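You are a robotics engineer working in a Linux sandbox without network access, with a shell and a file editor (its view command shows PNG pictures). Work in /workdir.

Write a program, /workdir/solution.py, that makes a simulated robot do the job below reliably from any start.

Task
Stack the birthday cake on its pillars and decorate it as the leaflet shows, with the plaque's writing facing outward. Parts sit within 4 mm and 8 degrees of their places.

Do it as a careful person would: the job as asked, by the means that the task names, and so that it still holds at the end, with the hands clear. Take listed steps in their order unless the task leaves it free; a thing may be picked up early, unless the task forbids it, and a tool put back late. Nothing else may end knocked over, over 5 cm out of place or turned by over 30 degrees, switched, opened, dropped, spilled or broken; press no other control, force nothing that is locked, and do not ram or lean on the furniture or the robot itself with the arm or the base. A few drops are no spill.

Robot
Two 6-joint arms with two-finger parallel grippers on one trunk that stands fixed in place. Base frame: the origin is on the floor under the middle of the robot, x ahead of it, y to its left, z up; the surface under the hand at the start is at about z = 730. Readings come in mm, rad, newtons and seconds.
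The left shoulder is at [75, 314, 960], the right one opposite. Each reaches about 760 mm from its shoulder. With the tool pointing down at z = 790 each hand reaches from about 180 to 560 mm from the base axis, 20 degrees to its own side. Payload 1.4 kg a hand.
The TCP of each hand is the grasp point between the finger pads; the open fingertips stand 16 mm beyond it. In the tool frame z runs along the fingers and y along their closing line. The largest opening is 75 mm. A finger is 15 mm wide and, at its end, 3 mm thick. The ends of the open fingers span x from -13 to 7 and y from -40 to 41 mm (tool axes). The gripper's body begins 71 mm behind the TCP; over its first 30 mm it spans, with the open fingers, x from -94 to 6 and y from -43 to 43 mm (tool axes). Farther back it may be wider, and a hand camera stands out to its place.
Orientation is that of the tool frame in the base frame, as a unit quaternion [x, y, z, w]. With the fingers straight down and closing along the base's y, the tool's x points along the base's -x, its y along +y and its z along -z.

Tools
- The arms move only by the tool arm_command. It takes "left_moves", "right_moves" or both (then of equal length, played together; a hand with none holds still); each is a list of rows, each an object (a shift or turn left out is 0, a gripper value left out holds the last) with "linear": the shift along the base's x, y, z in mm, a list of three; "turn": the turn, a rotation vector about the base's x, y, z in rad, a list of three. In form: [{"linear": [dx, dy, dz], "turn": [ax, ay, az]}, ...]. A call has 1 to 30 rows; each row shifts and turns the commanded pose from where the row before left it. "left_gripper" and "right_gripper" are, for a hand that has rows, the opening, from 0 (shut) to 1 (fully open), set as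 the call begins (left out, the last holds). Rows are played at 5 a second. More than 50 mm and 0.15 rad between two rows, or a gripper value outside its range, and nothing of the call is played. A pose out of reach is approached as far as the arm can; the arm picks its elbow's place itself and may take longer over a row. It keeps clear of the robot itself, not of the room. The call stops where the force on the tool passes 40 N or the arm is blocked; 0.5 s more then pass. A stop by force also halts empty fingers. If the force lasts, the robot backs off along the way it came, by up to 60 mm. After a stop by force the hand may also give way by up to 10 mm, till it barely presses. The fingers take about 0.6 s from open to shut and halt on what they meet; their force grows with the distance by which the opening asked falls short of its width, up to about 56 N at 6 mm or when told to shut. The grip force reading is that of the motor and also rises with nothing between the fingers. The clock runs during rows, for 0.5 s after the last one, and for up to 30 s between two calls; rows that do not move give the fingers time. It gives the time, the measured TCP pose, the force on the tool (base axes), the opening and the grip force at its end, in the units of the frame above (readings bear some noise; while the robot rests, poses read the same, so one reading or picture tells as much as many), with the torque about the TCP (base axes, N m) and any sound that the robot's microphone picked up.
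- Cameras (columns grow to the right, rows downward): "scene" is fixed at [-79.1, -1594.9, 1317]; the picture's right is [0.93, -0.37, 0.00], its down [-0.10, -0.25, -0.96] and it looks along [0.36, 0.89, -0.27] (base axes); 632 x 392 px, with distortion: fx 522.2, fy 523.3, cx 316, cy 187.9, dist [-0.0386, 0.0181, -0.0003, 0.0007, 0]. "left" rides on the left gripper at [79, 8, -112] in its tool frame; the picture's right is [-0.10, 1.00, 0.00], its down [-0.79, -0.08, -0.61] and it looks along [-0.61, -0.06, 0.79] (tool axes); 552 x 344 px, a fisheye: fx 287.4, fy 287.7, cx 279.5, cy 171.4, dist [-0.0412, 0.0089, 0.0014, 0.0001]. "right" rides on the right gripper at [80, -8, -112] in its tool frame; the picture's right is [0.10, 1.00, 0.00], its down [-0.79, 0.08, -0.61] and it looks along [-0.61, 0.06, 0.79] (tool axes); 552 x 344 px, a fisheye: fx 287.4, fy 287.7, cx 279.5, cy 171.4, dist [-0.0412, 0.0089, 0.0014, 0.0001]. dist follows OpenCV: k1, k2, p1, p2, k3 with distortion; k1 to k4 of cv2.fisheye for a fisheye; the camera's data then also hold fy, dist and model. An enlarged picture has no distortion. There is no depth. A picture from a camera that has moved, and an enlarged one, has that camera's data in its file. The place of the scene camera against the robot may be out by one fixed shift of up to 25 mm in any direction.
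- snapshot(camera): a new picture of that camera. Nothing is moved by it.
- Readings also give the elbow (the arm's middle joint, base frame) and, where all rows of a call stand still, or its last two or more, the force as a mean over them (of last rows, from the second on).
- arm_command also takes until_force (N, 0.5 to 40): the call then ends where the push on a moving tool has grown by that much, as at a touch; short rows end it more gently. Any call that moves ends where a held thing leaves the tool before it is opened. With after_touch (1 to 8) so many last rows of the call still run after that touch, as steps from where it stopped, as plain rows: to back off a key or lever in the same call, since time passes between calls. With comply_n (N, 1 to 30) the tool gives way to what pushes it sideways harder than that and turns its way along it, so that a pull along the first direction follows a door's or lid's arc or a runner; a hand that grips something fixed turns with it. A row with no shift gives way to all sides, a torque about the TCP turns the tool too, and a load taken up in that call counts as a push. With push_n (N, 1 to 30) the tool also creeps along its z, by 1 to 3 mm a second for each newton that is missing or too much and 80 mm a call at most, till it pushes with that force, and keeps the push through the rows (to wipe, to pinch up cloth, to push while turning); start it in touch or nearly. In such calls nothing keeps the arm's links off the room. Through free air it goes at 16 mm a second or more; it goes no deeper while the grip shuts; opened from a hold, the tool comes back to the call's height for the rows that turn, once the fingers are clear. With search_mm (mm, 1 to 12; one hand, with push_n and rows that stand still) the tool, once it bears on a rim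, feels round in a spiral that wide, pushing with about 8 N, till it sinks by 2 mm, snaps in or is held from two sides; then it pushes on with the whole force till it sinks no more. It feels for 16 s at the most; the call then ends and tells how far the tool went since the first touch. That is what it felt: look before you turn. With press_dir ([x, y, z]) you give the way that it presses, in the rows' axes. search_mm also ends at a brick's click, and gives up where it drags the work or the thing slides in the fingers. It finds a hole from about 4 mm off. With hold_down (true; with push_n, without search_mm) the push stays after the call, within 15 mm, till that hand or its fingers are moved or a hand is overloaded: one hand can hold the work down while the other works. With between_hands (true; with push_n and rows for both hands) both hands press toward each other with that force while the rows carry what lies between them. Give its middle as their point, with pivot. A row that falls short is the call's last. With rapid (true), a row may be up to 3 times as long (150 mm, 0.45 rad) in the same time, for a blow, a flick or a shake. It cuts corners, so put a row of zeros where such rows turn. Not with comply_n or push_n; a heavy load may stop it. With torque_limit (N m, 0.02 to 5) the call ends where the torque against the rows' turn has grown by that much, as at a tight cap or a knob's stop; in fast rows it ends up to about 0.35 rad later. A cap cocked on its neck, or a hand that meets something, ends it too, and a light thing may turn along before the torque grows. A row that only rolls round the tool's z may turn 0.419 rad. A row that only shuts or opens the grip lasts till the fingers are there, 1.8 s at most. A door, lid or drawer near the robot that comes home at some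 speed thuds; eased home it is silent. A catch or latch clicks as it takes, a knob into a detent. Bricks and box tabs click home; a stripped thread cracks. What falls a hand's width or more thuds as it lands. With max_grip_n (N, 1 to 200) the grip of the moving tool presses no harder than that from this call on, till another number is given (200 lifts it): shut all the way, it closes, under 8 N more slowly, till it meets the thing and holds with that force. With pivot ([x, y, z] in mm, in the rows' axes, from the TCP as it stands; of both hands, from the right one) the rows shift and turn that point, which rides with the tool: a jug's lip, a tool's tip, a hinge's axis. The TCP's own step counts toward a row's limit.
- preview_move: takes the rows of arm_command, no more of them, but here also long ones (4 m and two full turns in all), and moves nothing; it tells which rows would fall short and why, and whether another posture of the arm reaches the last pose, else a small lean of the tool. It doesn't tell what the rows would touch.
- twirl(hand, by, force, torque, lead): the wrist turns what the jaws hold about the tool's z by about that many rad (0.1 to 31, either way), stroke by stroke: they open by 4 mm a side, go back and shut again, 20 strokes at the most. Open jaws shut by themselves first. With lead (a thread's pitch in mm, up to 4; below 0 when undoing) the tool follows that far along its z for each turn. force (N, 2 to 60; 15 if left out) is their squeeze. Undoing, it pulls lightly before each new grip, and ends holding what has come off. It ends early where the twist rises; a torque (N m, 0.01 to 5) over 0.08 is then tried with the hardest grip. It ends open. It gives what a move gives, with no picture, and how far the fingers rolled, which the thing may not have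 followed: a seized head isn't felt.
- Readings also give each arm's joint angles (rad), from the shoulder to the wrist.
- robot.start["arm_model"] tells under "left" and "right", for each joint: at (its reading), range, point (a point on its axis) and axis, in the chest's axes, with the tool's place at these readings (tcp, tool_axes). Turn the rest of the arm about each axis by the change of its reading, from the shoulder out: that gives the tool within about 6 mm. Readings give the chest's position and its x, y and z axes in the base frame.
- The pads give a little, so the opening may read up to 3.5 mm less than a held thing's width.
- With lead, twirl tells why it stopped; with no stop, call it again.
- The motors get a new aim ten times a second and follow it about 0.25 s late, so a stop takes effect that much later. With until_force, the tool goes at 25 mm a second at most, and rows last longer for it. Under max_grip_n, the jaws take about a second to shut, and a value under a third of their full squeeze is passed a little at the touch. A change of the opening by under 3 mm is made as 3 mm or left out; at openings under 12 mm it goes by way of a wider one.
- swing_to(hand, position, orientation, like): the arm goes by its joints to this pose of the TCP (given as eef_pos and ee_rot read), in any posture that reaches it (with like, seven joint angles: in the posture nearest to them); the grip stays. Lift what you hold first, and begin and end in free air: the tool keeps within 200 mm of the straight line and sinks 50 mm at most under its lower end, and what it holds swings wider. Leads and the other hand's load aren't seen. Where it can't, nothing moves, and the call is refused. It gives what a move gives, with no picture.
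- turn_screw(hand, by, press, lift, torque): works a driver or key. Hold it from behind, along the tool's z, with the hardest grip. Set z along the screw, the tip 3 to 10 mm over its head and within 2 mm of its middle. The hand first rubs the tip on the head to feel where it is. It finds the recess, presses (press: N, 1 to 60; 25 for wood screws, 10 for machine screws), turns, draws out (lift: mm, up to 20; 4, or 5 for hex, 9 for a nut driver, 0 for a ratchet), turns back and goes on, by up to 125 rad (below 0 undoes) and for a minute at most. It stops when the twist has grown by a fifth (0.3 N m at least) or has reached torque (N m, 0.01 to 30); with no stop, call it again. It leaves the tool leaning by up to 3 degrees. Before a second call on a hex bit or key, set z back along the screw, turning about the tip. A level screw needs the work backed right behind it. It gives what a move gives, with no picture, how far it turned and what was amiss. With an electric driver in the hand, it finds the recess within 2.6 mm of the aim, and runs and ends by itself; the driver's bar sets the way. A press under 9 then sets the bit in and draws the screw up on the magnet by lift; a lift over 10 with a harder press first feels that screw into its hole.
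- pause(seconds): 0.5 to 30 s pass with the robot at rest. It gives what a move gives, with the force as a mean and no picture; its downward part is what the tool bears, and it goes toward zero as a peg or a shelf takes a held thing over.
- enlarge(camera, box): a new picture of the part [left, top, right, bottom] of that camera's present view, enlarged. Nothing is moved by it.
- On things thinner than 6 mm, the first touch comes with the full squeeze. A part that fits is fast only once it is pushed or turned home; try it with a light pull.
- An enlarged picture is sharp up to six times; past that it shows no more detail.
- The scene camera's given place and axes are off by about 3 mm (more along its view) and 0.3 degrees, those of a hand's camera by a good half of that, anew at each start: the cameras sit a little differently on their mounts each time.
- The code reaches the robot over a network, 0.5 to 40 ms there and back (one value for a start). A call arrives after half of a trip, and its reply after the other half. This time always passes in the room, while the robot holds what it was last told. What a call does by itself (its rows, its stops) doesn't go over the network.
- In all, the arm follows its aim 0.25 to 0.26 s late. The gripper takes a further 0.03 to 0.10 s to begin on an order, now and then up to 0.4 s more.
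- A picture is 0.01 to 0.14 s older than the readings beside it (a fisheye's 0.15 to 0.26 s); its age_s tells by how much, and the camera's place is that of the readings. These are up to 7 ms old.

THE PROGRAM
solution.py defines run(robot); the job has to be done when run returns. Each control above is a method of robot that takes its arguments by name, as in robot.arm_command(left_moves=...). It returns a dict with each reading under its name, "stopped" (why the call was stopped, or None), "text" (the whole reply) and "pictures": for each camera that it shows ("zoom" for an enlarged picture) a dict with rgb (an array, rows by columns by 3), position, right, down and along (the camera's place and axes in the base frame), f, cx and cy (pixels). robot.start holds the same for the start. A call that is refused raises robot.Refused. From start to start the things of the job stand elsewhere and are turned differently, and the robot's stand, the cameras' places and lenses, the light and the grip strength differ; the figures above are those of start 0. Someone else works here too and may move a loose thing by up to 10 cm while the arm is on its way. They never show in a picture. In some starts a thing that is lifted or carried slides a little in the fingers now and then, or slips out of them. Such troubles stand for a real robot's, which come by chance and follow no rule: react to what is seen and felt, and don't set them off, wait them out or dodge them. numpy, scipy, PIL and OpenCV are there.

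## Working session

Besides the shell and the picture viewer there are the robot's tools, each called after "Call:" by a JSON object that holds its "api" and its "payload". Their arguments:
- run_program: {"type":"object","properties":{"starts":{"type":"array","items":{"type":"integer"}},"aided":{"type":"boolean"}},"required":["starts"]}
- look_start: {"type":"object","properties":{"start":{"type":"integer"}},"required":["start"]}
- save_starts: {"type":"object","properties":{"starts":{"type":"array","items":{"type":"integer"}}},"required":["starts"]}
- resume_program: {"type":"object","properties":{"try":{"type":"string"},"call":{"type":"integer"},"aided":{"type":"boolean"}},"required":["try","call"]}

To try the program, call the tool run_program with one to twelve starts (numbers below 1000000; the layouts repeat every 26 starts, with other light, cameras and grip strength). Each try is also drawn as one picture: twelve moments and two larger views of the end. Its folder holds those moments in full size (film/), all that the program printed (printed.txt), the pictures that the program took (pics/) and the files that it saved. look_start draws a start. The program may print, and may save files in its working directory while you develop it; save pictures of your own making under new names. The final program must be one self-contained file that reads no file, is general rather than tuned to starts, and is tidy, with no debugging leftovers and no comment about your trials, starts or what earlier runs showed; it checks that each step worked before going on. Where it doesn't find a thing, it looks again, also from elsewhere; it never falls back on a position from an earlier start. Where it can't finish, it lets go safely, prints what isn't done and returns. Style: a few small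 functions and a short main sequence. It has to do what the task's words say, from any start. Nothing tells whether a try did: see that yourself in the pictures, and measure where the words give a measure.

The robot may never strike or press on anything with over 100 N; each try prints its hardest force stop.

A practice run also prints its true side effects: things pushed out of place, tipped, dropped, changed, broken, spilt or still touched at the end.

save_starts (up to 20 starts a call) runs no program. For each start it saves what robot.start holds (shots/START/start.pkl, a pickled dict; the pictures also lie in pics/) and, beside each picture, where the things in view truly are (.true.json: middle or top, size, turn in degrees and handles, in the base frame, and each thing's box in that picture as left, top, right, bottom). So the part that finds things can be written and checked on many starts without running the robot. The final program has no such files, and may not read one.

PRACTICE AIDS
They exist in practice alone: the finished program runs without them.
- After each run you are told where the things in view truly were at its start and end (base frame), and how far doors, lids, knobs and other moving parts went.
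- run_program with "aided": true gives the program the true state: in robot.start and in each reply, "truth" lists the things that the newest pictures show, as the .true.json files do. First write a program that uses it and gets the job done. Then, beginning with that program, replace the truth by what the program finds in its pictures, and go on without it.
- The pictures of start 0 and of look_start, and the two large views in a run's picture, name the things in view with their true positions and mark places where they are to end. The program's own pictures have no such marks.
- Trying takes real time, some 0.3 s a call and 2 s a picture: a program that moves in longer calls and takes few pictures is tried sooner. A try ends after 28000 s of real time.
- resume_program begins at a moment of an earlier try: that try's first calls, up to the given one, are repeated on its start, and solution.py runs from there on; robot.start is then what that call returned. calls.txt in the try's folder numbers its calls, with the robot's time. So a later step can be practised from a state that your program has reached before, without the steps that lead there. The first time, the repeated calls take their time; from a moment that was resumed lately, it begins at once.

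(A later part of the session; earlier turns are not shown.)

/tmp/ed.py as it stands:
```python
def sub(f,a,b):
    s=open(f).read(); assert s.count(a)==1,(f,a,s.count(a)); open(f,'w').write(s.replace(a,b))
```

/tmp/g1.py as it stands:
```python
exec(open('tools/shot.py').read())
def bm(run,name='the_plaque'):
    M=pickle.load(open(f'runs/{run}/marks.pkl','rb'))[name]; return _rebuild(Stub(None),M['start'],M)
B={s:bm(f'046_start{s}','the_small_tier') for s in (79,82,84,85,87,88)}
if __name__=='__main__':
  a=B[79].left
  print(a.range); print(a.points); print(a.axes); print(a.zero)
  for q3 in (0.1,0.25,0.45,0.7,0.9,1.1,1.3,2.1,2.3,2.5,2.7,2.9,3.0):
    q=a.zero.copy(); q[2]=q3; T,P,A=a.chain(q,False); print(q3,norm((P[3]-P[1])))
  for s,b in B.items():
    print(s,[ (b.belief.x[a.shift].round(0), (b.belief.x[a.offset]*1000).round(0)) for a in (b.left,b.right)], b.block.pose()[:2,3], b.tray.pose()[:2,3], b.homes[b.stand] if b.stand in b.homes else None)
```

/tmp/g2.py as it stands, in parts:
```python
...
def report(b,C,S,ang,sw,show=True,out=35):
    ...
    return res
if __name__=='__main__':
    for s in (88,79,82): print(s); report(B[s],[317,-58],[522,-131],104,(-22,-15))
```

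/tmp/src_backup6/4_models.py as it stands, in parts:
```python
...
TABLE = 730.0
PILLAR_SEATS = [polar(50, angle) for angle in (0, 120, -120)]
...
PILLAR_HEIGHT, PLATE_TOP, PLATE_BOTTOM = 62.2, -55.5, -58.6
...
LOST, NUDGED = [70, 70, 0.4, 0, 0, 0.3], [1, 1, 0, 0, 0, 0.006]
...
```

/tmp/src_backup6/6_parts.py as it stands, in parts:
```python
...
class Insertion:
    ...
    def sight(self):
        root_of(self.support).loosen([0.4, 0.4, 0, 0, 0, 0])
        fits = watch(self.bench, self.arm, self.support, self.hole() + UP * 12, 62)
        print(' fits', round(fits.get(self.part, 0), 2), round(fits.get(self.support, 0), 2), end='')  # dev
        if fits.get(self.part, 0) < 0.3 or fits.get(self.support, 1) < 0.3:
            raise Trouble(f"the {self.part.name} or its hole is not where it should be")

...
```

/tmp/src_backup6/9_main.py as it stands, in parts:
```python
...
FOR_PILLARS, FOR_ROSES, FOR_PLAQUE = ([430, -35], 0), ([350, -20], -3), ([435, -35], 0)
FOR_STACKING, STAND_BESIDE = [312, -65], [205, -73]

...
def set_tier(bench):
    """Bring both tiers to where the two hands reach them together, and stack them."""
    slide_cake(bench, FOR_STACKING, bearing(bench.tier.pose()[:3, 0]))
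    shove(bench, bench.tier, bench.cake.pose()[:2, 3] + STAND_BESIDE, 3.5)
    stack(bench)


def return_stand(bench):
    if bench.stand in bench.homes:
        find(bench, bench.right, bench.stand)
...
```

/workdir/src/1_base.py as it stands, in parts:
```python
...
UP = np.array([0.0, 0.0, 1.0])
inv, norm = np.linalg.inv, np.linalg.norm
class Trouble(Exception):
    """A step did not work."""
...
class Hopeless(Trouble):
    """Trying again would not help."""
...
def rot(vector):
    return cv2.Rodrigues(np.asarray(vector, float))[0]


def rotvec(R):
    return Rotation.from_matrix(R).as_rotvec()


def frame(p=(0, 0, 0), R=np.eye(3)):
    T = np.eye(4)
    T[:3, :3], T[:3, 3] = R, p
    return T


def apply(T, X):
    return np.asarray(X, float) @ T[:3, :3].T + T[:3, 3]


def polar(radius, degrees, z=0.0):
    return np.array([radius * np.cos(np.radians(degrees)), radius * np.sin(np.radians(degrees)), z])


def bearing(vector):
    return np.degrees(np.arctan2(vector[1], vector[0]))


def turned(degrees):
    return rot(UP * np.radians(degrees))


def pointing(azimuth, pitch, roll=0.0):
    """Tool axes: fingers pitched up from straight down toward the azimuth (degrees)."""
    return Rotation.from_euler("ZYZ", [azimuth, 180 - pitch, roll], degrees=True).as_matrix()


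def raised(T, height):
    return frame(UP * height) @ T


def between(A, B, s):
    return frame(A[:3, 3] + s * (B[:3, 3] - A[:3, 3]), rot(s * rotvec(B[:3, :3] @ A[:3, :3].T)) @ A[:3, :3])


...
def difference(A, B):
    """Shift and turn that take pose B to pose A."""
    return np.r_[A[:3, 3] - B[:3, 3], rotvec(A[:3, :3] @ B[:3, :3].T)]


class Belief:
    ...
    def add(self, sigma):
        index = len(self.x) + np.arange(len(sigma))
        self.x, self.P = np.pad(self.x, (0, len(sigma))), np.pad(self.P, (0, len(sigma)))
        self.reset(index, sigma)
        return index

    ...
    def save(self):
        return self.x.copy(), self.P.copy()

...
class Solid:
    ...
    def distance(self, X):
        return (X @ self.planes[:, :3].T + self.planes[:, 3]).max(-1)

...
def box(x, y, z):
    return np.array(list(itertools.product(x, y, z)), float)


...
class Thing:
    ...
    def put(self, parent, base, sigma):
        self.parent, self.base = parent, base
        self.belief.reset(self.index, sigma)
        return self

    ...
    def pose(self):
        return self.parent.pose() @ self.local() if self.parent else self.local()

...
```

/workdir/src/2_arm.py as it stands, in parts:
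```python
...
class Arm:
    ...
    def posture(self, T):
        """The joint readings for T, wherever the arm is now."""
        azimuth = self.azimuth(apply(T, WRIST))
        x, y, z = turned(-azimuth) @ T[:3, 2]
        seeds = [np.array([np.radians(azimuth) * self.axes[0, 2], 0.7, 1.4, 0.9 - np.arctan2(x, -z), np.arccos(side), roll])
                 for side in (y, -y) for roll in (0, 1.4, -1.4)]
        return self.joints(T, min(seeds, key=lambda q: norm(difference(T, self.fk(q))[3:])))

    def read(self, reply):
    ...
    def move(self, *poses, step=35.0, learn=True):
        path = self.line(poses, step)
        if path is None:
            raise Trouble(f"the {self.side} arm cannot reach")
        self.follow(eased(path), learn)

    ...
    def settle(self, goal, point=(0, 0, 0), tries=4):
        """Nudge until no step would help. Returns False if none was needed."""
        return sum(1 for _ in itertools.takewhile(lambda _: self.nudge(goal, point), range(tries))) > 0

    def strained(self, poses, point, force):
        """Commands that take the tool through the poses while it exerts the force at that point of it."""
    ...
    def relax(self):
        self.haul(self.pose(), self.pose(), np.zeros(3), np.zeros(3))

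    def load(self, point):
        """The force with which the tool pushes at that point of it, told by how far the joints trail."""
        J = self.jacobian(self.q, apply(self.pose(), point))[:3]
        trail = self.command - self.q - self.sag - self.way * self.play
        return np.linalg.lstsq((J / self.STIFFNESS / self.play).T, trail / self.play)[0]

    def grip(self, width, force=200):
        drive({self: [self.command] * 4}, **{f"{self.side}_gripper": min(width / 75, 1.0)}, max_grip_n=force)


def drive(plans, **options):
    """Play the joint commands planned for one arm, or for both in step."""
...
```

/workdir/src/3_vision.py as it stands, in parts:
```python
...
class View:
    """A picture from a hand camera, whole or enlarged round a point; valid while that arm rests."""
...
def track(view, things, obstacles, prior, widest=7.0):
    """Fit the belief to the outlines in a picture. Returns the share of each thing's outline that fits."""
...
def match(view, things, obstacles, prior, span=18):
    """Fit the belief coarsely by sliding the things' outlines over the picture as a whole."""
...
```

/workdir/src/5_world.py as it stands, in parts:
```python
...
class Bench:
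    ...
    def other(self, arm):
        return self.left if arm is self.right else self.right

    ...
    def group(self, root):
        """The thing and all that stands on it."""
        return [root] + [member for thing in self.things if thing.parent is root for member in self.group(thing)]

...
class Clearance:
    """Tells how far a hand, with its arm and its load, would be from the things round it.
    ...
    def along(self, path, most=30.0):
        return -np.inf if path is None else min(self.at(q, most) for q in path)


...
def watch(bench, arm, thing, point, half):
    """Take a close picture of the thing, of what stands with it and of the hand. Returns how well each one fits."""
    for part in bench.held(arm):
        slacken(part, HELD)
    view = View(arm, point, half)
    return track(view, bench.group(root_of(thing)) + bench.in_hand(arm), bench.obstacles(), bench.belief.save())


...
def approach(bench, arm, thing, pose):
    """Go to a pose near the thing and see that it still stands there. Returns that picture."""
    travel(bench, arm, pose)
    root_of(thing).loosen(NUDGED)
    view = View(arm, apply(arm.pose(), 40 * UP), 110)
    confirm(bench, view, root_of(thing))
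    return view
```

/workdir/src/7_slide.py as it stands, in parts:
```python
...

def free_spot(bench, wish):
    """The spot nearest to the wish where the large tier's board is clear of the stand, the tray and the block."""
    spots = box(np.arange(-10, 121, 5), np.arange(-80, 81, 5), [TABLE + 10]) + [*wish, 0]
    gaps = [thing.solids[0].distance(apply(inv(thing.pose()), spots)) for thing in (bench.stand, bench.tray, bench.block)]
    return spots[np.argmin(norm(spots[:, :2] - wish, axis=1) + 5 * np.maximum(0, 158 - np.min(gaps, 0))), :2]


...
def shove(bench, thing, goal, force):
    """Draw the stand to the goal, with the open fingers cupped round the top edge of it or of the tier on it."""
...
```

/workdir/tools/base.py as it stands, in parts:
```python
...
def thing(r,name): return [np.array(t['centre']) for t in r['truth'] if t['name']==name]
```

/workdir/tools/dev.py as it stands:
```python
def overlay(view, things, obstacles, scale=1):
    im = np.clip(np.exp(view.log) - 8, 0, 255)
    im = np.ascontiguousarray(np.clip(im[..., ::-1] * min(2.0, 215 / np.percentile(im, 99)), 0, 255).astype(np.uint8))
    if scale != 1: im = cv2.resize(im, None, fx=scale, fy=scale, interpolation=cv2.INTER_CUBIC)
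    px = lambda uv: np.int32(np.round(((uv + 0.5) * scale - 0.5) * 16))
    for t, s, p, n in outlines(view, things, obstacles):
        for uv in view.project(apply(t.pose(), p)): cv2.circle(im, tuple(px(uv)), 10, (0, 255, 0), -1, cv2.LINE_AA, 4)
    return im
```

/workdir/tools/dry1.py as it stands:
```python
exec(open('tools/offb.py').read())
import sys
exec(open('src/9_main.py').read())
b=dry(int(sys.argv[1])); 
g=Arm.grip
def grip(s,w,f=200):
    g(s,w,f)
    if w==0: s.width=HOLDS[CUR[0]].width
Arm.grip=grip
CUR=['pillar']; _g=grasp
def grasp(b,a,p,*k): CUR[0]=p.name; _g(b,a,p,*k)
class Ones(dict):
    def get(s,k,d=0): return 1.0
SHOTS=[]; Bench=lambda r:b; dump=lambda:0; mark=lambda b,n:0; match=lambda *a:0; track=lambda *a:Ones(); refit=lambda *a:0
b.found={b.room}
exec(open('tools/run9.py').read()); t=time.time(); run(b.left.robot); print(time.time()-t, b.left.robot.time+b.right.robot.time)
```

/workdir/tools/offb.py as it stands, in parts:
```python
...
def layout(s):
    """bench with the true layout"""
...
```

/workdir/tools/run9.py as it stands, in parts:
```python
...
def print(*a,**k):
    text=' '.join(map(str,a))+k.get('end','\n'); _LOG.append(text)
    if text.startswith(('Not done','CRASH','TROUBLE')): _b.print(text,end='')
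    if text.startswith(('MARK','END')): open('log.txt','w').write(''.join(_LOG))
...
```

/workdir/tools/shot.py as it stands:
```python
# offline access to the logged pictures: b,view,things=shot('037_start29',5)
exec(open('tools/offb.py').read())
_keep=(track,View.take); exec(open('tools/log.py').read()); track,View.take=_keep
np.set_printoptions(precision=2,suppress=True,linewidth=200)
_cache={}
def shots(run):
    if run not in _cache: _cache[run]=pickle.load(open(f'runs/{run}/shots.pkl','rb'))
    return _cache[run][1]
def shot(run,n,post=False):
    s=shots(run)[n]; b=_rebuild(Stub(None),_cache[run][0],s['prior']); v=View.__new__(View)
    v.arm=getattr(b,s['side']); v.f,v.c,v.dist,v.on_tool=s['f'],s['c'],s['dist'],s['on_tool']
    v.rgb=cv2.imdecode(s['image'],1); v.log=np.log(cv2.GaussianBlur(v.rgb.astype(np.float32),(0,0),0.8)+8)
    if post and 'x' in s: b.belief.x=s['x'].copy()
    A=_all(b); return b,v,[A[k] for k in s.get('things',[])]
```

```bash
cd /workdir; export OMP_NUM_THREADS=1; cat > /tmp/g3.py <<'E'
exec(open('/tmp/g2.py').read().split("if __name__=='__main__':\n    for s in (88")[0])
def summary(C,bear_,ang,sw=(-22,-15),dist=215):
    S=np.array(C)+polar(dist,bear_)[:2]; far={'left':0,'right':0}; near={'left':999,'right':999}; gap={}; jm=9
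    for s in (79,82,85,87):
        for r in report(B[s],C,S,ang,sw,False,32):
            if r[2] is None: far[r[0]]=520; continue
            far[r[0]]=max(far[r[0]],r[3]); near[r[0]]=min(near[r[0]],r[3]); k=r[0][0]+r[1]; gap[k]=min(gap.get(k,99),r[4]); jm=min(jm,r[6])
    print(C,bear_,ang,sw,S.round(),'far %.0f %.0f near %.0f %.0f jm %.2f'%(far['left'],far['right'],near['left'],near['right'],jm),{k:int(v) for k,v in gap.items()})
if __name__=='__main__':
  for C in ([315,-60],[297,-60],[297,-45],[297,-75],[285,-60]):
    for br in (-12,-20,-30):
        for ang in (104,): summary(C,br,ang)
  for ang in (98,110): summary([297,-60],-20,ang)
  for sw in ((-15,-15),(-22,-22),(-22,-8)): summary([297,-60],-20,104,sw)
E
time python3 /tmp/g3.py
```

```text
[315, -60] -12 104 (-22, -15) [ 525. -105.] far 509 495 near 240 237 jm 0.35 {'rin': 25, 'rslot': 12, 'rup': 60, 'rover': 38, 'ron': 29, 'rout': 37, 'lin': 7, 'lslot': 14, 'lup': 60, 'lover': 39, 'lon': 20, 'lout': 27}
[315, -60] -20 104 (-22, -15) [ 517. -134.] far 506 500 near 240 237 jm 0.28 {'rin': 6, 'rslot': 12, 'rup': 60, 'rover': 38, 'ron': 29, 'rout': 37, 'lin': 18, 'lslot': 14, 'lup': 60, 'lover': 39, 'lon': 20, 'lout': 27}
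[315, -60] -30 104 (-22, -15) [ 501. -168.] far 500 502 near 240 237 jm 0.13 {'rin': -30, 'rslot': 2, 'rup': 60, 'rover': 38, 'ron': 29, 'rout': 37, 'lin': 18, 'lslot': 3, 'lup': 60, 'lover': 39, 'lon': 20, 'lout': 27}
[297, -60] -12 104 (-22, -15) [ 507. -105.] far 491 478 near 221 221 jm 0.35 {'rin': 25, 'rslot': 12, 'rup': 60, 'rover': 30, 'ron': 21, 'rout': 30, 'lin': 4, 'lslot': 14, 'lup': 60, 'lover': 39, 'lon': 20, 'lout': 25}
[297, -60] -20 104 (-22, -15) [ 499. -134.] far 488 483 near 221 221 jm 0.34 {'rin': 5, 'rslot': 12, 'rup': 60, 'rover': 30, 'ron': 21, 'rout': 30, 'lin': 17, 'lslot': 14, 'lup': 60, 'lover': 39, 'lon': 20, 'lout': 25}
[297, -60] -30 104 (-22, -15) [ 483. -168.] far 482 486 near 221 221 jm 0.20 {'rin': -30, 'rslot': 2, 'rup': 60, 'rover': 30, 'ron': 21, 'rout': 30, 'lin': 18, 'lslot': 3, 'lup': 60, 'lover': 39, 'lon': 20, 'lout': 25}
[297, -45] -12 104 (-22, -15) [507. -90.] far 489 472 near 222 215 jm 0.35 {'rin': 25, 'rslot': 12, 'rup': 60, 'rover': 30, 'ron': 21, 'rout': 30, 'lin': -2, 'lslot': 10, 'lup': 60, 'lover': 39, 'lon': 20, 'lout': 25}
[297, -45] -20 104 (-22, -15) [ 499. -119.] far 485 476 near 222 215 jm 0.34 {'rin': 21, 'rslot': 12, 'rup': 60, 'rover': 30, 'ron': 21, 'rout': 30, 'lin': 9, 'lslot': 14, 'lup': 60, 'lover': 39, 'lon': 20, 'lout': 25}
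[297, -45] -30 104 (-22, -15) [ 483. -152.] far 478 478 near 222 215 jm 0.30 {'rin': -14, 'rslot': 12, 'rup': 60, 'rover': 30, 'ron': 21, 'rout': 30, 'lin': 18, 'lslot': 3, 'lup': 60, 'lover': 39, 'lon': 20, 'lout': 25}
[297, -75] -12 104 (-22, -15) [ 507. -120.] far 493 485 near 222 228 jm 0.34 {'rin': 19, 'rslot': 12, 'rup': 60, 'rover': 30, 'ron': 21, 'rout': 30, 'lin': 10, 'lslot': 14, 'lup': 60, 'lover': 39, 'lon': 20, 'lout': 25}
[297, -75] -20 104 (-22, -15) [ 499. -149.] far 492 490 near 222 228 jm 0.26 {'rin': -10, 'rslot': 12, 'rup': 60, 'rover': 30, 'ron': 21, 'rout': 30, 'lin': 18, 'lslot': 14, 'lup': 60, 'lover': 39, 'lon': 20, 'lout': 25}
[297, -75] -30 104 (-22, -15) [ 483. -182.] far 487 494 near 222 228 jm 0.10 {'rin': -33, 'rslot': -13, 'rup': 60, 'rover': 30, 'ron': 21, 'rout': 30, 'lin': 18, 'lslot': 3, 'lup': 60, 'lover': 39, 'lon': 20, 'lout': 25}
[285, -60] -12 104 (-22, -15) [ 495. -105.] far 479 467 near 209 210 jm 0.34 {'rin': 25, 'rslot': 12, 'rup': 60, 'rover': 30, 'ron': 10, 'rout': 19, 'lin': 4, 'lslot': 14, 'lup': 60, 'lover': 39, 'lon': 20, 'lout': 24}
[285, -60] -20 104 (-22, -15) [ 487. -134.] far 476 472 near 209 210 jm 0.34 {'rin': 5, 'rslot': 12, 'rup': 60, 'rover': 30, 'ron': 10, 'rout': 19, 'lin': 17, 'lslot': 14, 'lup': 60, 'lover': 39, 'lon': 20, 'lout': 24}
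[285, -60] -30 104 (-22, -15) [ 471. -168.] far 471 475 near 209 210 jm 0.24 {'rin': -30, 'rslot': 2, 'rup': 60, 'rover': 30, 'ron': 10, 'rout': 19, 'lin': 18, 'lslot': 3, 'lup': 60, 'lover': 39, 'lon': 20, 'lout': 24}
[297, -60] -20 98 (-22, -15) [ 499. -134.] far 520 445 near 261 188 jm 0.35 {'rin': 2, 'rslot': 12, 'rup': 60, 'rover': 30, 'ron': 3, 'rout': 7, 'lin': 19, 'lslot': 14, 'lover': 42, 'lon': 22, 'lout': 29, 'lup': 60}
[297, -60] -20 110 (-22, -15) [ 499. -134.] far 456 520 near 184 254 jm -0.09 {'rin': 24, 'rslot': 12, 'rup': 60, 'rover': 41, 'ron': 33, 'rout': 38, 'lin': 18, 'lslot': 9, 'lup': 60, 'lover': 37, 'lon': 18, 'lout': 24}
[297, -60] -20 104 (-15, -15) [ 499. -134.] far 488 520 near 221 257 jm -0.19 {'rin': 31, 'rslot': 13, 'rup': 60, 'rover': 38, 'ron': 26, 'rout': 39, 'lin': 17, 'lslot': 14, 'lup': 60, 'lover': 39, 'lon': 20, 'lout': 25}
[297, -60] -20 104 (-22, -22) [ 499. -134.] far 520 483 near 254 221 jm 0.34 {'rin': 5, 'rslot': 12, 'rup': 60, 'rover': 30, 'ron': 21, 'rout': 30, 'lin': 13, 'lslot': 14, 'lover': 38, 'lon': 20, 'lout': 31, 'lup': 60}
[297, -60] -20 104 (-22, -8) [ 499. -134.] far 459 483 near 191 221 jm 0.34 {'rin': 5, 'rslot': 12, 'rup': 60, 'rover': 30, 'ron': 21, 'rout': 30, 'lin': 18, 'lslot': 9, 'lup': 60, 'lover': 38, 'lon': 19, 'lout': 21}
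real	0m20.010s
user	0m19.832s
sys	0m0.173s
```

```bash
cd /workdir; export OMP_NUM_THREADS=1; ls shots | tr '\n' ' '; cat > /tmp/g4.py <<'E'
exec(open('tools/offb.py').read())
for s in range(26):
    try: b=layout(s)
    except Exception as e: print(s,e); continue
    print(s,[(t.pose()[:2,3].round().tolist(),round(bearing(t.pose()[:3,0]))) for t in (b.cake,b.stand,b.tray)])
E
python3 /tmp/g4.py; grep -h "shove" runs/04[3-6]*/log.txt | awk '{print}' | sed 's/.*shove/shove/' | awk '{k=$2$3; if(k!=p) print; p=k}' | head -70
```

```text
0 1 10 11 12 13 14 15 16 17 18 19 2 20 21 22 23 24 25 3 4 5 6 7 8 9 0 [([571.0, -36.0], -6), ([558.0, -297.0], -5), ([473.0, 277.0], 12)]
1 [([588.0, -30.0], -3), ([442.0, -281.0], 1), ([520.0, 283.0], -12)]
2 [([587.0, -20.0], 1), ([552.0, -265.0], 0), ([502.0, 269.0], 2)]
3 [([610.0, -39.0], 3), ([564.0, -293.0], -4), ([558.0, 276.0], -1)]
4 [([604.0, -46.0], 1), ([551.0, -301.0], 0), ([490.0, 256.0], 18)]
5 [([603.0, -34.0], -5), ([535.0, -290.0], 0), ([527.0, 313.0], 2)]
6 [([617.0, -34.0], -3), ([500.0, -295.0], -3), ([481.0, 279.0], -11)]
7 [([566.0, -34.0], 6), ([550.0, -293.0], 3), ([495.0, 283.0], 28)]
8 [([590.0, -30.0], 4), ([526.0, -300.0], 2), ([509.0, 287.0], -13)]
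9 [([591.0, -44.0], 2), ([535.0, -290.0], 0), ([512.0, 267.0], -18)]
10 [([582.0, -37.0], 2), ([597.0, -290.0], -6), ([539.0, 269.0], 12)]
11 [([569.0, -39.0], -1), ([525.0, -292.0], 2), ([541.0, 279.0], 7)]
12 [([630.0, -40.0], -4), ([558.0, -297.0], -3), ([537.0, 270.0], -11)]
13 [([642.0, 8.0], 0), ([554.0, -243.0], 3), ([480.0, 319.0], -23)]
14 [([604.0, -24.0], 0), ([464.0, -289.0], -5), ([534.0, 304.0], -6)]
15 [([604.0, -35.0], 5), ([527.0, -297.0], -1), ([556.0, 302.0], 15)]
16 [([633.0, -30.0], 1), ([580.0, -296.0], 0), ([539.0, 272.0], 6)]
17 [([585.0, -43.0], 2), ([528.0, -294.0], 4), ([516.0, 247.0], 2)]
18 [([586.0, -26.0], 3), ([416.0, -292.0], -4), ([486.0, 307.0], 23)]
19 [([616.0, -25.0], 3), ([581.0, -278.0], 3), ([493.0, 305.0], 3)]
20 [([636.0, -35.0], 6), ([535.0, -292.0], 2), ([513.0, 300.0], -6)]
21 [([613.0, 25.0], 0), ([561.0, -234.0], 4), ([469.0, 325.0], -20)]
22 [([646.0, 15.0], 5), ([511.0, -252.0], 0), ([490.0, 316.0], 2)]
23 [([571.0, 24.0], -2), ([594.0, -242.0], -3), ([470.0, 320.0], -3)]
24 [([671.0, -29.0], -1), ([513.0, -284.0], -5), ([494.0, 281.0], 22)]
25 [([601.0, 6.0], 3), ([603.0, -249.0], 0), ([500.0, 339.0], 8)]
shove (30, 12) [-11.   47.5   0. ] [-1.3  5.5 -1.8] [ 546.3 -252.7] -5
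shove (20, 0) [ 10.9 -46.5   0. ] [ 0.7 -2.7 -2.6] [ 539.  -195.8] -8
shove (10, 24) [33.9 50.1  0. ] [ 2.1  3.1 -0.4] [ 451.2 -231.3] -1
shove (40, 0) [-47.8   0.6  -0. ] [-4.7  0.5 -0.3] [ 507.1 -136. ] 1
shove (35, 12) [-12.8  52.7   0. ] [-0.4  4.1 -4.8] [ 540.8 -210.9] 1
shove (15, 12) [  8.7 -49.3   0. ] [ 0.7 -2.6 -0.8] [ 543.7 -208.3] -3
shove (40, 12) [-15.   45.1   0. ] [-1.9  5.6 -3.8] [ 557.8 -246.3] -3
shove (10, 12) [ 16.6 -49.6   0. ] [ 0.9 -2.2 -2.4] [ 554.4 -199.3] -11
shove (10, 24) [26.7 47.1  0. ] [ 2.3  4.2 -1.6] [ 463.6 -235.8] 0
shove (10, -12) [-4.5 60.9 -0. ] [-0.8  3.6  0.2] [ 541.4 -242.2] 0
shove (10, 0) [10.8 56.4  0. ] [ 1.   4.4 -2.3] [ 508.3 -238.7] -2
shove (20, 0) [ -8.1 -44.2   0. ] [-0.1 -3.1 -2.4] [ 517.2 -188.2] -3
shove (15, 0) [ 11.1 -46.1   0. ] [ 0.7 -2.9 -2.7] [ 533.1 -180.8] 3
shove (10, 0) [-0.9 54.6 -0. ] [-0.3  4.7 -0.2] [ 530.2 -236.4] 0
shove (30, 0) [  2.3 -41.4   0. ] [ 0.7 -3.7 -4.3] [ 529.9 -172.7] 2
shove (45, 12) [-21.3  43.6   0. ] [-1.3  5.  -5.1] [ 575.9 -251.1] -9
```

```bash
cd /workdir; ls runs/046_start85 | grep -v ov_ ; ls runs/046_start85/film
```

```text
calls.txt
film
film.png
log.txt
marks.pkl
pics
printed.txt
shots.pkl
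solution.py
00_0s.png
01_53s.png
02_107s.png
03_177s.png
04_285s.png
05_442s.png
06_620s.png
07_810s.png
08_1001s.png
09_1233s.png
10_1520s.png
11_1827s.png
```

View /workdir/runs/046_start85/film.png

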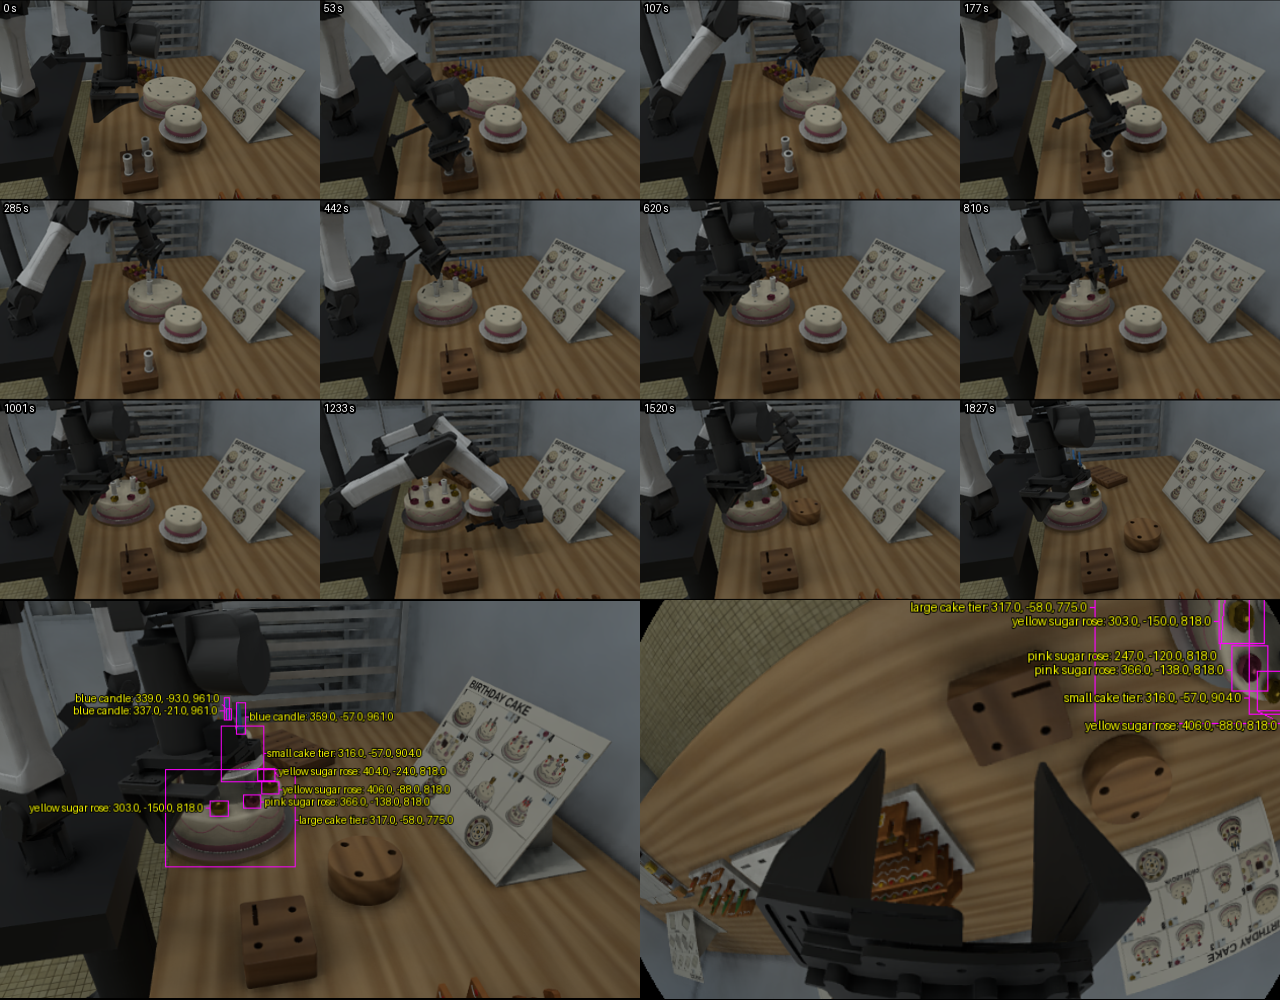

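```bash
cd /workdir; cp -r src /tmp/src_backup7; cat > src/8_tier.py <<'E'


# ---------------------------------------------------------------- carrying the small tier

def upright(T):
    return frame(T[:3, 3], turned(bearing(T[:3, 0])))


class Slot:
    """A hand turned on its side. The plate's rim lies on its lower finger, and the upper one keeps it there.

    The fingers never shut on the plate, as they would crush it. The hand may swing about the point of contact.
    """

    GAP, SLOPE, SQUEEZE, OUT = 14.0, 30, 2.2, 35

    def __init__(self, arm, angle, roll, swing, weight):
        self.arm, self.outward, self.weight, self.engaged = arm, polar(1, angle), weight, False
        self.axes, self.usual, self.swing = pointing(angle + 180, 90 - self.SLOPE, roll), swing, swing
        self.point = np.array([-2, -np.sign(self.axes[2, 1]) * self.GAP / 2, 7])

    def hand(self, contact, yaw):
        """The tool pose that has the rim at that point, with the tier at that yaw."""
        swing = rot([0, -np.sign(self.point[1]) * np.radians(self.swing), 0])
        return frame(contact, turned(yaw) @ self.axes @ swing) @ frame(-self.point)

    def pose(self, place, out):
        return self.hand(apply(upright(place), (84 + out) * self.outward + PLATE_BOTTOM * UP), bearing(place[:3, 0]))

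    def suit(self, bench, *places):
        """Choose the swing that leaves the arm most to spare with the tier at those places."""
        arm, room = self.arm, Clearance(bench, self.arm, self.GAP, but=[bench.tier])

        def strain(swing):
            self.swing = swing
            path = [arm.posture(self.pose(place, out)) for place in places for out in (0, self.OUT)]
            if any(q is None for q in path):
                return np.inf
            elbow, slack = np.array(path)[:, 2], np.minimum(path - arm.range[:, 0], arm.range[:, 1] - path).min()
            excess = np.array([1.1 - elbow.min(), elbow.max() - 2.3, 0.35 - slack]).clip(0)
            return 30 * excess.sum() - room.along(path, 14.0) + 0.3 * abs(swing - self.usual)

        print('  suit', arm.side, np.round([strain(s) for s in self.usual + np.arange(-10, 11, 2)]), end='')  # dev
        self.swing = min(self.usual + np.arange(-10, 11, 2), key=strain)
        print(self.swing)  # dev

    def contact(self):
        return apply(self.arm.pose(), self.point)

    def holds(self, tier):
        """Is the lower finger's tip under the plate?"""
        tip = apply(inv(tier.pose()) @ self.arm.pose(), [1.5, self.point[1], 14.6])
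        print('   tip', self.arm.side, round(norm(tip[:2]), 1), round(tip[2] - PLATE_BOTTOM, 1), end='')  # dev
        return norm(tip[:2]) < 82 and tip[2] < PLATE_BOTTOM + 2

    def enter(self, bench):
        arm, tier = self.arm, bench.tier
        self.suit(bench, tier.pose(), raised(tier.pose(), 135))
        arm.grip(24)
        approach(bench, arm, tier, self.pose(tier.pose(), self.OUT))
        self.engaged = True
        for out in (22, 10, 2):
            arm.move(self.pose(tier.pose(), out), step=5)
            fits = watch(bench, arm, tier, apply(tier.pose(), 54 * self.outward + PLATE_BOTTOM * UP), 70)
            print('   slot', arm.side, out, difference(arm.pose(), self.pose(tier.pose(), out))[:3], round(fits.get(tier, 0), 2), end='')  # dev
            if fits.get(tier, 0) < 0.5:
                raise Trouble("the small tier is not where it should be")
            arm.settle(self.pose(tier.pose(), out), self.point)
            print(' ->', difference(arm.pose(), self.pose(tier.pose(), out))[:3], arm.q.round(2).tolist())  # dev
        arm.grip(self.GAP)

    def plan(self, contact, yaw, steps, share):
        """Commands that bring the rim's place to that point, with the tier at that yaw."""
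        start, goal = self.arm.pose() @ frame(self.point), self.hand(contact, yaw) @ frame(self.point)
        poses = [between(start, goal, s) @ frame(-self.point) for s in np.linspace(0, 1, steps)]
        return self.arm.strained(poses, self.point, share[0] * self.weight * UP - share[1] * self.SQUEEZE * turned(yaw) @ self.outward)

    def loosen(self, tier):
        self.arm.relax()
        self.arm.grip(22)

    def leave(self, tier):
        self.arm.move(frame(self.OUT * upright(tier.pose())[:3, :3] @ self.outward) @ self.arm.pose(), step=5)


def bear(bench, slots, goal, step=6.0, share=(1, 1), learn=True):
    """Carry the small tier on both hands to the goal, then look where it is.

    `share` is the part of its weight that the hands bear, and of their push toward each other.
    """
    tier = bench.tier
    before = np.array([slot.contact() for slot in slots])
    aims = apply(goal @ inv(tier.pose()), before)
    yaw = bearing(aims[0] - aims[1]) - bearing(slots[0].outward)
    steps = max(4, int(norm(aims - before, axis=1).max() / step) + 2)
    try:
        drive({slot.arm: slot.plan(aim, yaw, steps, share) for slot, aim in zip(slots, aims)})
    finally:
        after = np.array([slot.contact() for slot in slots])
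        old, new = (ends[0] - ends[1] for ends in (before, after))
        motion = frame(after.mean(0), rot(np.cross(old, new) / norm(old) / norm(new))) @ frame(-before.mean(0))
        tier.put(None, motion @ tier.pose(), [4, 4, 4, 0.03, 0.03, 0.005])
    print('  bear', (after - aims).round(1).tolist(), 'gap', round(norm(new), 1), 'load', [slot.arm.load(slot.point).round(1).tolist() for slot in slots], [round(slot.arm.q[2], 2) for slot in slots])  # dev
    fits = []
    for slot, aim, reached in zip(slots, aims, after):
        slot.weight = np.clip(slot.weight + learn * 0.05 * (aim - reached)[2], 1.5, 4.5)
        view, prior, obstacles = View(slot.arm, tier.pose()[:3, 3] - 50 * UP, 130), bench.belief.save(), bench.obstacles()
        match(view, [tier], obstacles, prior, 9)
        fits.append(track(view, [tier] + bench.group(bench.cake), obstacles, prior).get(tier, 0))
    print(np.round(100 * np.array(fits)), tier.pose()[:3, 3], np.degrees(rotvec(tier.pose()[:3, :3])), [slot.holds(tier) for slot in slots])  # dev
    if max(fits) < 0.4:
        raise Trouble("the small tier is not to be seen on the hands")


def rest_on(bench, support, seat):
    bench.found.discard(bench.tier)
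    bench.tier.put(support, frame(seat), [1.2, 1.2, 0.5, 0.005, 0.005, 0.02])


def take_up(bench, slots):
    """Lift the small tier a little, its studs still in the stand, and set it down again unless both hands have it."""
    tier, start = bench.tier, bench.tier.pose()
    bench.found.add(tier.put(None, start, NUDGED))
    try:
        for height, share in ((0, 0.3), (10, 1)):
            bear(bench, slots, raised(start, height), 3, (share, 1), learn=height > 0)
            if not all(slot.holds(tier) for slot in slots):
                raise Trouble("a finger is not under the small tier's plate")
    except Trouble:
        with contextlib.suppress(Trouble):
            bear(bench, slots, start, 3, (0, 0.4), learn=False)
        rest_on(bench, *bench.homes[tier])
        raise
    bear(bench, slots, raised(start, 25), 3)


def land(bench, slots, support, seat):
    """Carry the small tier over to the support and lower its studs into their sockets."""
    tier = bench.tier
    place = lambda height: raised(support.pose() @ frame(seat), height)
    studs = lambda: apply(tier.pose() - place(0), np.array(PILLAR_SEATS) - 74 * UP)
    bear(bench, slots, raised(upright(tier.pose()), max(0, 38 - studs()[:, 2].mean())))
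    for slot in slots:
        slot.suit(bench, place(0), place(38))
    bear(bench, slots, raised(between(tier.pose(), place(38), 0.5), max(0, studs()[:, 2].mean() - 38) / 2))
    bear(bench, slots, place(38))
    for _ in range(4):
        for _ in range(4):
            bear(bench, slots, place(22), 3, learn=False)
            print('   studs', studs().round(1).tolist())  # dev
            if norm(studs()[:, :2], axis=1).max() < 2:
                break
        bear(bench, slots, place(4), 3, learn=False)
        print('   studs', studs().round(1).tolist())  # dev
        if studs()[:, 2].max() < 10:
            bear(bench, slots, place(-1), 3, (0, 0.4), learn=False)
            print('   studs', studs().round(1).tolist())  # dev
            return rest_on(bench, support, seat)
    raise Trouble("the small tier's studs do not find their sockets")


def stack(bench):
    """Lift the small tier off its stand with both hands and set it on the pillars, or else back on the stand."""
    tier = bench.tier
    angle = 104 - (bearing(tier.pose()[:3, 0]) + bearing(bench.cake.pose()[:3, 0])) / 2
    slots = [Slot(bench.right, angle - 180, 90, -22, 2.5), Slot(bench.left, angle, -90, -15, 3.3)]
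    try:
        for slot in slots:
            slot.enter(bench)
        take_up(bench, slots)
        land(bench, slots, bench.cake, UP * (PILLAR_HEIGHT - PLATE_BOTTOM))
    except Trouble as trouble:
        print('TROUBLE in stack', trouble)  # dev
        with contextlib.suppress(Trouble):
            if tier.parent is None:
                land(bench, slots, *bench.homes[tier])
        raise trouble if tier.parent else Hopeless(str(trouble))
    finally:
        for action, slot in itertools.product((Slot.loosen, Slot.leave), slots):
            with contextlib.suppress(Trouble):
                if slot.engaged:
                    action(slot, tier)
    fits = [watch(bench, slot.arm, tier, tier.pose()[:3, 3] - 60 * UP, 130).get(tier, 0) for slot in slots]
    print('  stacked', np.round(100 * np.array(fits)), bench.belief.x[tier.index] * [1, 1, 1, 57, 57, 57])  # dev
    if max(fits) < 0.5:
        raise Hopeless("the small tier does not sit on the pillars")
E
cat > /tmp/g5.py <<'E'
exec(open('/tmp/g1.py').read().split("if __name__")[0])
import builtins
reach=lambda q: np.sqrt(263.9**2+252.3**2+2*263.9*252.3*np.cos(q[2]-0.24))
def setup(b,C,S,yc,ys):
    b.cake.put(None,frame([*C,820],turned(yc)),[0]*6); b.stand.put(None,frame([*S,785],turned(ys)),[0]*6); b.tier.put(b.stand,frame(-PLATE_BOTTOM*UP),[0]*6)
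    b.found={b.room,b.cake,b.stand,b.tray,b.block,b.beyond}
    for a,sd in ((b.left,1),(b.right,-1)): a.q=a.posture(frame([270,430*sd,990],pointing(30*sd,5)))
print=lambda *a,**k:None
def ev(b,C,S,yc,ys):
    setup(b,C,S,yc,ys); angle=104-(yc+ys)/2; out=''
    for sl in [Slot(b.right, angle - 180, 90, -22, 2.5), Slot(b.left, angle, -90, -15, 3.3)]:
        room=Clearance(b,sl.arm,14,but=[b.tier]); G=b.cake.pose()@frame([0,0,121])
        for P in ((b.tier.pose(),raised(b.tier.pose(),135)),(G,raised(G,38))):
            sl.suit(b,*P); Q=[sl.arm.posture(sl.pose(p,o)) for p in P for o in (0,35)]
            out+=' | %s %3d '%(sl.arm.side[0],sl.swing)+('NONE' if any(q is None for q in Q) else '%.2f..%.2f g%3d'%(min(q[2] for q in Q),max(q[2] for q in Q),room.along(Q)))
    return out
for C in ([307,-58],):
  for yc,ys in ((0,0),(0,-18),(0,15),(8,-8)):
    for s,b in B.items(): builtins.print(C,yc,ys,s,ev(b,C,np.array(C)+[207,-65],yc,ys))
E
export OMP_NUM_THREADS=1; time python3 /tmp/g5.py
```

```text
[307, -58] 0 0 79  | r -24 1.09..1.42 g 12 | r -14 2.10..2.28 g 26 | l  -7 1.13..1.34 g 14 | l -15 2.21..2.31 g 22
[307, -58] 0 0 82  | r -30 1.13..1.42 g 11 | r -20 2.11..2.28 g 30 | l  -7 1.26..1.46 g 14 | l -19 2.19..2.29 g 21
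[307, -58] 0 0 84  | r -26 1.17..1.48 g 12 | r -16 2.14..2.31 g 29 | l -11 1.12..1.34 g 14 | l -19 2.19..2.29 g 22
[307, -58] 0 0 85  | r -26 1.14..1.45 g 12 | r -16 2.12..2.29 g 30 | l -15 1.09..1.31 g 14 | l -21 2.21..2.31 g 20
[307, -58] 0 0 87  | r -26 1.08..1.40 g 12 | r -18 2.14..2.31 g 30 | l  -9 1.33..1.52 g 14 | l -23 2.18..2.28 g 22
[307, -58] 0 0 88  | r -28 1.10..1.41 g 12 | r -20 2.14..2.32 g 30 | l -13 1.12..1.34 g 14 | l -21 2.19..2.29 g 20
[307, -58] 0 -18 79  | r -22 1.45..1.69 g 12 | r -22 2.04..2.24 g 30 | l  -5 0.65..0.94 g 14 | l -25 2.25..2.37 g 18
[307, -58] 0 -18 82  | r -22 1.25..1.49 g 10 | r -22 1.90..2.09 g 30 | l  -5 0.89..1.11 g 14 | l -25 2.31..2.43 g 17
[307, -58] 0 -18 84  | r -22 1.44..1.68 g 12 | r -22 2.03..2.23 g 30 | l  -5 0.89..1.12 g 14 | l -25 2.31..2.43 g 17
[307, -58] 0 -18 85  | r -22 1.41..1.65 g 12 | r -22 2.01..2.21 g 30 | l  -5 1.04..1.24 g 14 | l -25 2.36..2.49 g 16
[307, -58] 0 -18 87  | r -22 1.37..1.61 g 12 | r -22 1.98..2.17 g 30 | l  -5 1.07..1.27 g 14 | l -25 2.38..2.51 g 18
[307, -58] 0 -18 88  | r -22 1.30..1.55 g 12 | r -22 1.93..2.13 g 30 | l  -5 0.99..1.20 g 14 | l -25 2.35..2.47 g 17
[307, -58] 0 15 79  | r -32 1.06..1.42 g 12 | r -12 2.25..2.42 g 21 | l -17 1.11..1.34 g 14 | l -15 2.00..2.07 g 25
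[307, -58] 0 15 82  | r -32 0.70..1.16 g 12 | r -12 2.13..2.28 g 25 | l -15 1.31..1.52 g 11 | l -15 2.07..2.14 g 25
[307, -58] 0 15 84  | r -32 1.04..1.40 g 12 | r -12 2.25..2.41 g 24 | l -17 1.25..1.47 g 14 | l -15 2.07..2.14 g 25
[307, -58] 0 15 85  | r -32 1.01..1.37 g 12 | r -12 2.23..2.39 g 24 | l -15 1.40..1.60 g 13 | l -15 2.13..2.21 g 23
[307, -58] 0 15 87  | r -32 0.93..1.31 g 12 | r -12 2.20..2.36 g 24 | l -15 1.43..1.63 g 12 | l -15 2.15..2.22 g 25
[307, -58] 0 15 88  | r -32 0.82..1.24 g 12 | r -12 2.16..2.32 g 24 | l -15 1.37..1.58 g 13 | l -15 2.11..2.19 g 23
[307, -58] 8 -8 79  | r -22 1.41..1.66 g 12 | r -22 2.07..2.26 g 29 | l  -5 0.75..1.01 g 14 | l -25 2.22..2.34 g 22
[307, -58] 8 -8 82  | r -22 1.19..1.45 g 10 | r -22 1.93..2.12 g 30 | l  -5 0.95..1.17 g 14 | l -25 2.28..2.40 g 21
[307, -58] 8 -8 84  | r -22 1.39..1.64 g 12 | r -22 2.06..2.25 g 30 | l  -5 0.96..1.18 g 14 | l -25 2.28..2.40 g 22
[307, -58] 8 -8 85  | r -22 1.37..1.62 g 12 | r -22 2.04..2.23 g 30 | l  -5 1.09..1.29 g 14 | l -25 2.34..2.46 g 20
[307, -58] 8 -8 87  | r -22 1.32..1.57 g 12 | r -22 2.01..2.20 g 30 | l  -5 1.12..1.32 g 14 | l -25 2.36..2.48 g 22
[307, -58] 8 -8 88  | r -22 1.25..1.51 g 12 | r -22 1.96..2.16 g 30 | l  -5 1.04..1.25 g 14 | l -25 2.32..2.44 g 20
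real	1m48.484s
user	1m47.982s
sys	0m0.225s
```

```bash
cd /workdir; export OMP_NUM_THREADS=1; python3 - <<'E'
exec(open('/tmp/ed.py').read())
sub('src/8_tier.py','[1.1 - elbow.min(), elbow.max() - 2.3, 0.35 - slack]','[1.05 - elbow.min(), elbow.max() - 2.45, 0.35 - slack]')
sub('src/7_slide.py','''def free_spot(bench, wish):
    """The spot nearest to the wish where the large tier's board is clear of the stand, the tray and the block."""
    spots = box(np.arange(-10, 121, 5), np.arange(-80, 81, 5), [TABLE + 10]) + [*wish, 0]
    gaps = [thing.solids[0].distance(apply(inv(thing.pose()), spots)) for thing in (bench.stand, bench.tray, bench.block)]
    return spots[np.argmin(norm(spots[:, :2] - wish, axis=1) + 5 * np.maximum(0, 158 - np.min(gaps, 0))), :2]
''','''def free_spot(wish, radius, *things):
    """The spot on the table nearest to the wish that has none of the things within the radius."""
    spots = box(np.arange(-10, 121, 5), np.arange(-80, 81, 5), [TABLE + 10]) + [*wish, 0]
    gaps = [thing.solids[0].distance(apply(inv(thing.pose()), spots)) for thing in things]
    return spots[np.argmin(norm(spots[:, :2] - wish, axis=1) + 5 * np.maximum(0, radius - np.min(gaps, 0))), :2]
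''')
sub('src/7_slide.py','free_spot(bench, wish)','free_spot(wish, 158, bench.stand, bench.tray, bench.block)')
sub('src/9_main.py','FOR_STACKING, STAND_BESIDE = [312, -65], [205, -73]','FOR_STACKING, STAND_BESIDE = [298, -62], [205, -68]')
sub('src/9_main.py','''    """Bring both tiers to where the two hands reach them together, and stack them."""
''','''    """Bring both tiers to where the two hands reach them together, and stack them.

    A far stand is first drawn straight toward the arm, as it would turn if it were drawn sideways from there.
    """
    x, y = bench.stand.pose()[:2, 3]
    if x > 556:
        shove(bench, bench.tier, free_spot([520, y + 15], 90, bench.block), 3.5)
''')
sub('src/6_parts.py','if fits.get(self.part, 0) < 0.3 or fits.get(self.support, 1) < 0.3:','if min(fits.get(self.part, 1), fits.get(self.support, 1)) < 0.3:')
E
for l in 10 25; do (mkdir -p /tmp/d$l; cd /tmp/d$l; ln -sfn /workdir/tools tools; ln -sfn /workdir/src src; ln -sfn /workdir/shots shots; python3 tools/dry1.py $l > out.txt 2>&1 &) ; done; sleep 100; for l in 10 25; do cat /tmp/d$l/out.txt; grep -E "shove|suit|drag|choose (cand|crown)" /tmp/d$l/log.txt | cut -c1-170; done
```

```text
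   drag [-85.  10.   0.] [-69.54   8.14  -0.  ] [ 0.96 -0.73 -0.69] [521. -35. -10.] [521.05 -34.63] -10
   drag [-15.   0.   0.] [-15.01  -0.02   0.  ] [ 0.99 -0.73 -0.71] [507. -36. -12.] [507.47 -35.89] -12
   drag [-85. -20.   0.] [-68.14 -16.03  -0.  ] [ 0.6  -0.57 -0.14] [450. -47.   1.] [449.68 -47.2 ] 1
   drag [-15.  -5.   0.] [-15.01  -5.02  -0.  ] [ 0.63 -0.58 -0.15] [437. -51.   4.] [436.83 -50.85] 4
   drag [-90.  35.   0.] [-65.24  25.33  -0.  ] [ 0.47 -0.55 -0.05] [381. -32.  -9.] [381.18 -31.65] -9
   drag [-25.  10.   0.] [-25.     9.97   0.  ] [ 0.52 -0.53 -0.05] [359. -24. -14.] [359.33 -24.47] -14
   drag [-20.   0.   0.] [-19.99  -0.02  -0.  ] [ 0.36 -0.28 -0.02] [342. -24. -10.] [342.35 -23.52] -10
   shove (40, 0) [-58.93  11.46  -0.  ] [ 0.02 -0.27 -0.01] [ 538.07 -278.54] -6
   shove (40, 0) [-18.09   3.53  -0.  ] [ 0.03 -0.28 -0.01] [ 519.97 -275.01] -6
   drag [-40. -40.   0.] [-40. -40.  -0.] [-0.24  0.26 -0.  ] [303. -64. -11.] [302.89 -63.98] -11
   shove (10, 0) [-5.07 59.78 -0.  ] [ 0.01 -0.23 -0.  ] [ 514.9  -215.23] -6
   shove (10, 0) [-5.06 59.79 -0.  ] [ 0.04 -0.24 -0.  ] [ 509.84 -155.45] -6
   shove (10, 0) [-1.97 23.46 -0.  ] [ 0.05 -0.23 -0.  ] [ 507.86 -131.98] -6
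  suit right [ -9. -10. -10.  -6.   2.  inf  inf  inf  inf  inf  inf]-30
  suit left [  0.  -5.  -9. -12. -13. -14. -13. -13. -12. -11.  -7.]-15
  suit right [ 11.   5.  -0.  -6. -11. -14. -13. -13. -12. -12. -11.]-22
  suit left [-11. -12. -12. -13. -13. -14. -13. -13. -12. -10.  -8.]-15
  choose crown [  8.7  30.   -9.5 -56.3]
  choose candle [ 10.   30.    9.1 -27.6]
  choose candle [ 12.   30.  -14.8 -52.6]
  choose candle [ 11.6  30.    3.4 -61.4]
  choose candle [ 12.   30.   -2.2 -50.8]
  choose candle [ 11.5  30.   -7.5 -45.4]
  choose candle [ 12.   30.  -12.5 -54.7]
   shove (10, 0) [ 29.45 -52.27  -0.  ] [-0.04  0.09 -0.  ] [ 537.32 -184.26] -6
   shove (10, 0) [ 29.46 -52.27  -0.  ] [-0.02  0.1  -0.  ] [ 566.78 -236.53] -6
   shove (10, 0) [ 29.52 -52.24  -0.  ] [-0.01  0.1  -0.  ] [ 596.3  -288.76] -6
TROUBLE Trouble('the right arm cannot reach')
TROUBLE Trouble('the right arm cannot reach')
TROUBLE Trouble('the right arm cannot reach')
TROUBLE Trouble('the right arm cannot reach')
TROUBLE Trouble('the right arm cannot reach')
TROUBLE Trouble('the right arm cannot reach')
TROUBLE Trouble('the right arm cannot reach')
Not done: putting the stand back: the right arm cannot reach
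   drag [-90.  10.   0.] [-69.59   7.69  -0.  ] [ 0.96 -0.64 -0.53] [540.   8.  -9.] [540.14   8.03] -9
   drag [-20.   0.   0.] [-20.01  -0.02   0.  ] [ 1.   -0.63 -0.55] [522.   6. -12.] [522.07   6.36] -12
   drag [-85. -25.   0.] [-67.17 -19.79  -0.  ] [ 0.6  -0.51 -0.15] [465.  -9.   1.] [465.32  -8.62] 1
   drag [-15.  -5.   0.] [-15.01  -5.02   0.  ] [ 0.63 -0.51 -0.16] [452. -12.   4.] [452.46 -12.27] 4
   drag [-100.  -15.    0.] [-69.23 -10.38  -0.  ] [ 0.37 -0.48 -0.01] [383. -22.   3.] [383.17 -21.69] 3
   drag [-35.  -5.   0.] [-35.    -5.03  -0.  ] [ 0.41 -0.49 -0.01] [348. -26.   3.] [348.14 -26.18] 3
   shove (45, 0) [-59.08  10.65  -0.  ] [ 0.05 -0.26 -0.01] [ 543.92 -238.35] 0
   shove (45, 0) [-23.95   4.33  -0.  ] [ 0.06 -0.27 -0.02] [ 519.98 -234.02] 0
   drag [-50. -35.   0.] [-49.99 -35.01  -0.  ] [ 0.19 -0.21 -0.  ] [302. -63.  -2.] [301.89 -63.34] -2
   shove (10, 0) [-7.61 59.51 -0.  ] [ 0.03 -0.22 -0.  ] [ 512.37 -174.51] 0
   shove (10, 0) [-5.5  43.17 -0.  ] [ 0.05 -0.23 -0.  ] [ 506.87 -131.34] 0
  suit right [ -9. -10. -11. -10.  -5.   3.  inf  inf  inf  inf  inf]-28
  suit left [  5.  -2.  -6. -10. -13. -14. -13. -13. -12.  -8.  -3.]-15
  suit right [  8.   2.  -4. -10. -12. -14. -13. -13. -12. -12. -11.]-22
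  suit left [-11. -12. -12. -13. -13. -14. -13. -12. -10.  -9.  -7.]-15
  choose crown [  9.6  30.  -31.5 -56.4]
  choose candle [ 10.   30.   -8.  -26.9]
  choose candle [ 12.   30.    5.4 -52.1]
  choose candle [ 11.5  30.   11.5 -46.2]
  choose candle [ 12.   30.   -0.6 -51.1]
  choose candle [ 11.7  30.   17.5 -61.1]
  choose candle [ 12.   30.   -6.4 -55.7]
   shove (10, 0) [ 37.94 -46.49  -0.  ] [-0.04  0.1  -0.  ] [ 544.8  -177.83] 0
   shove (10, 0) [ 37.98 -46.45  -0.  ] [-0.03  0.1  -0.  ] [ 582.78 -224.28] 0
```

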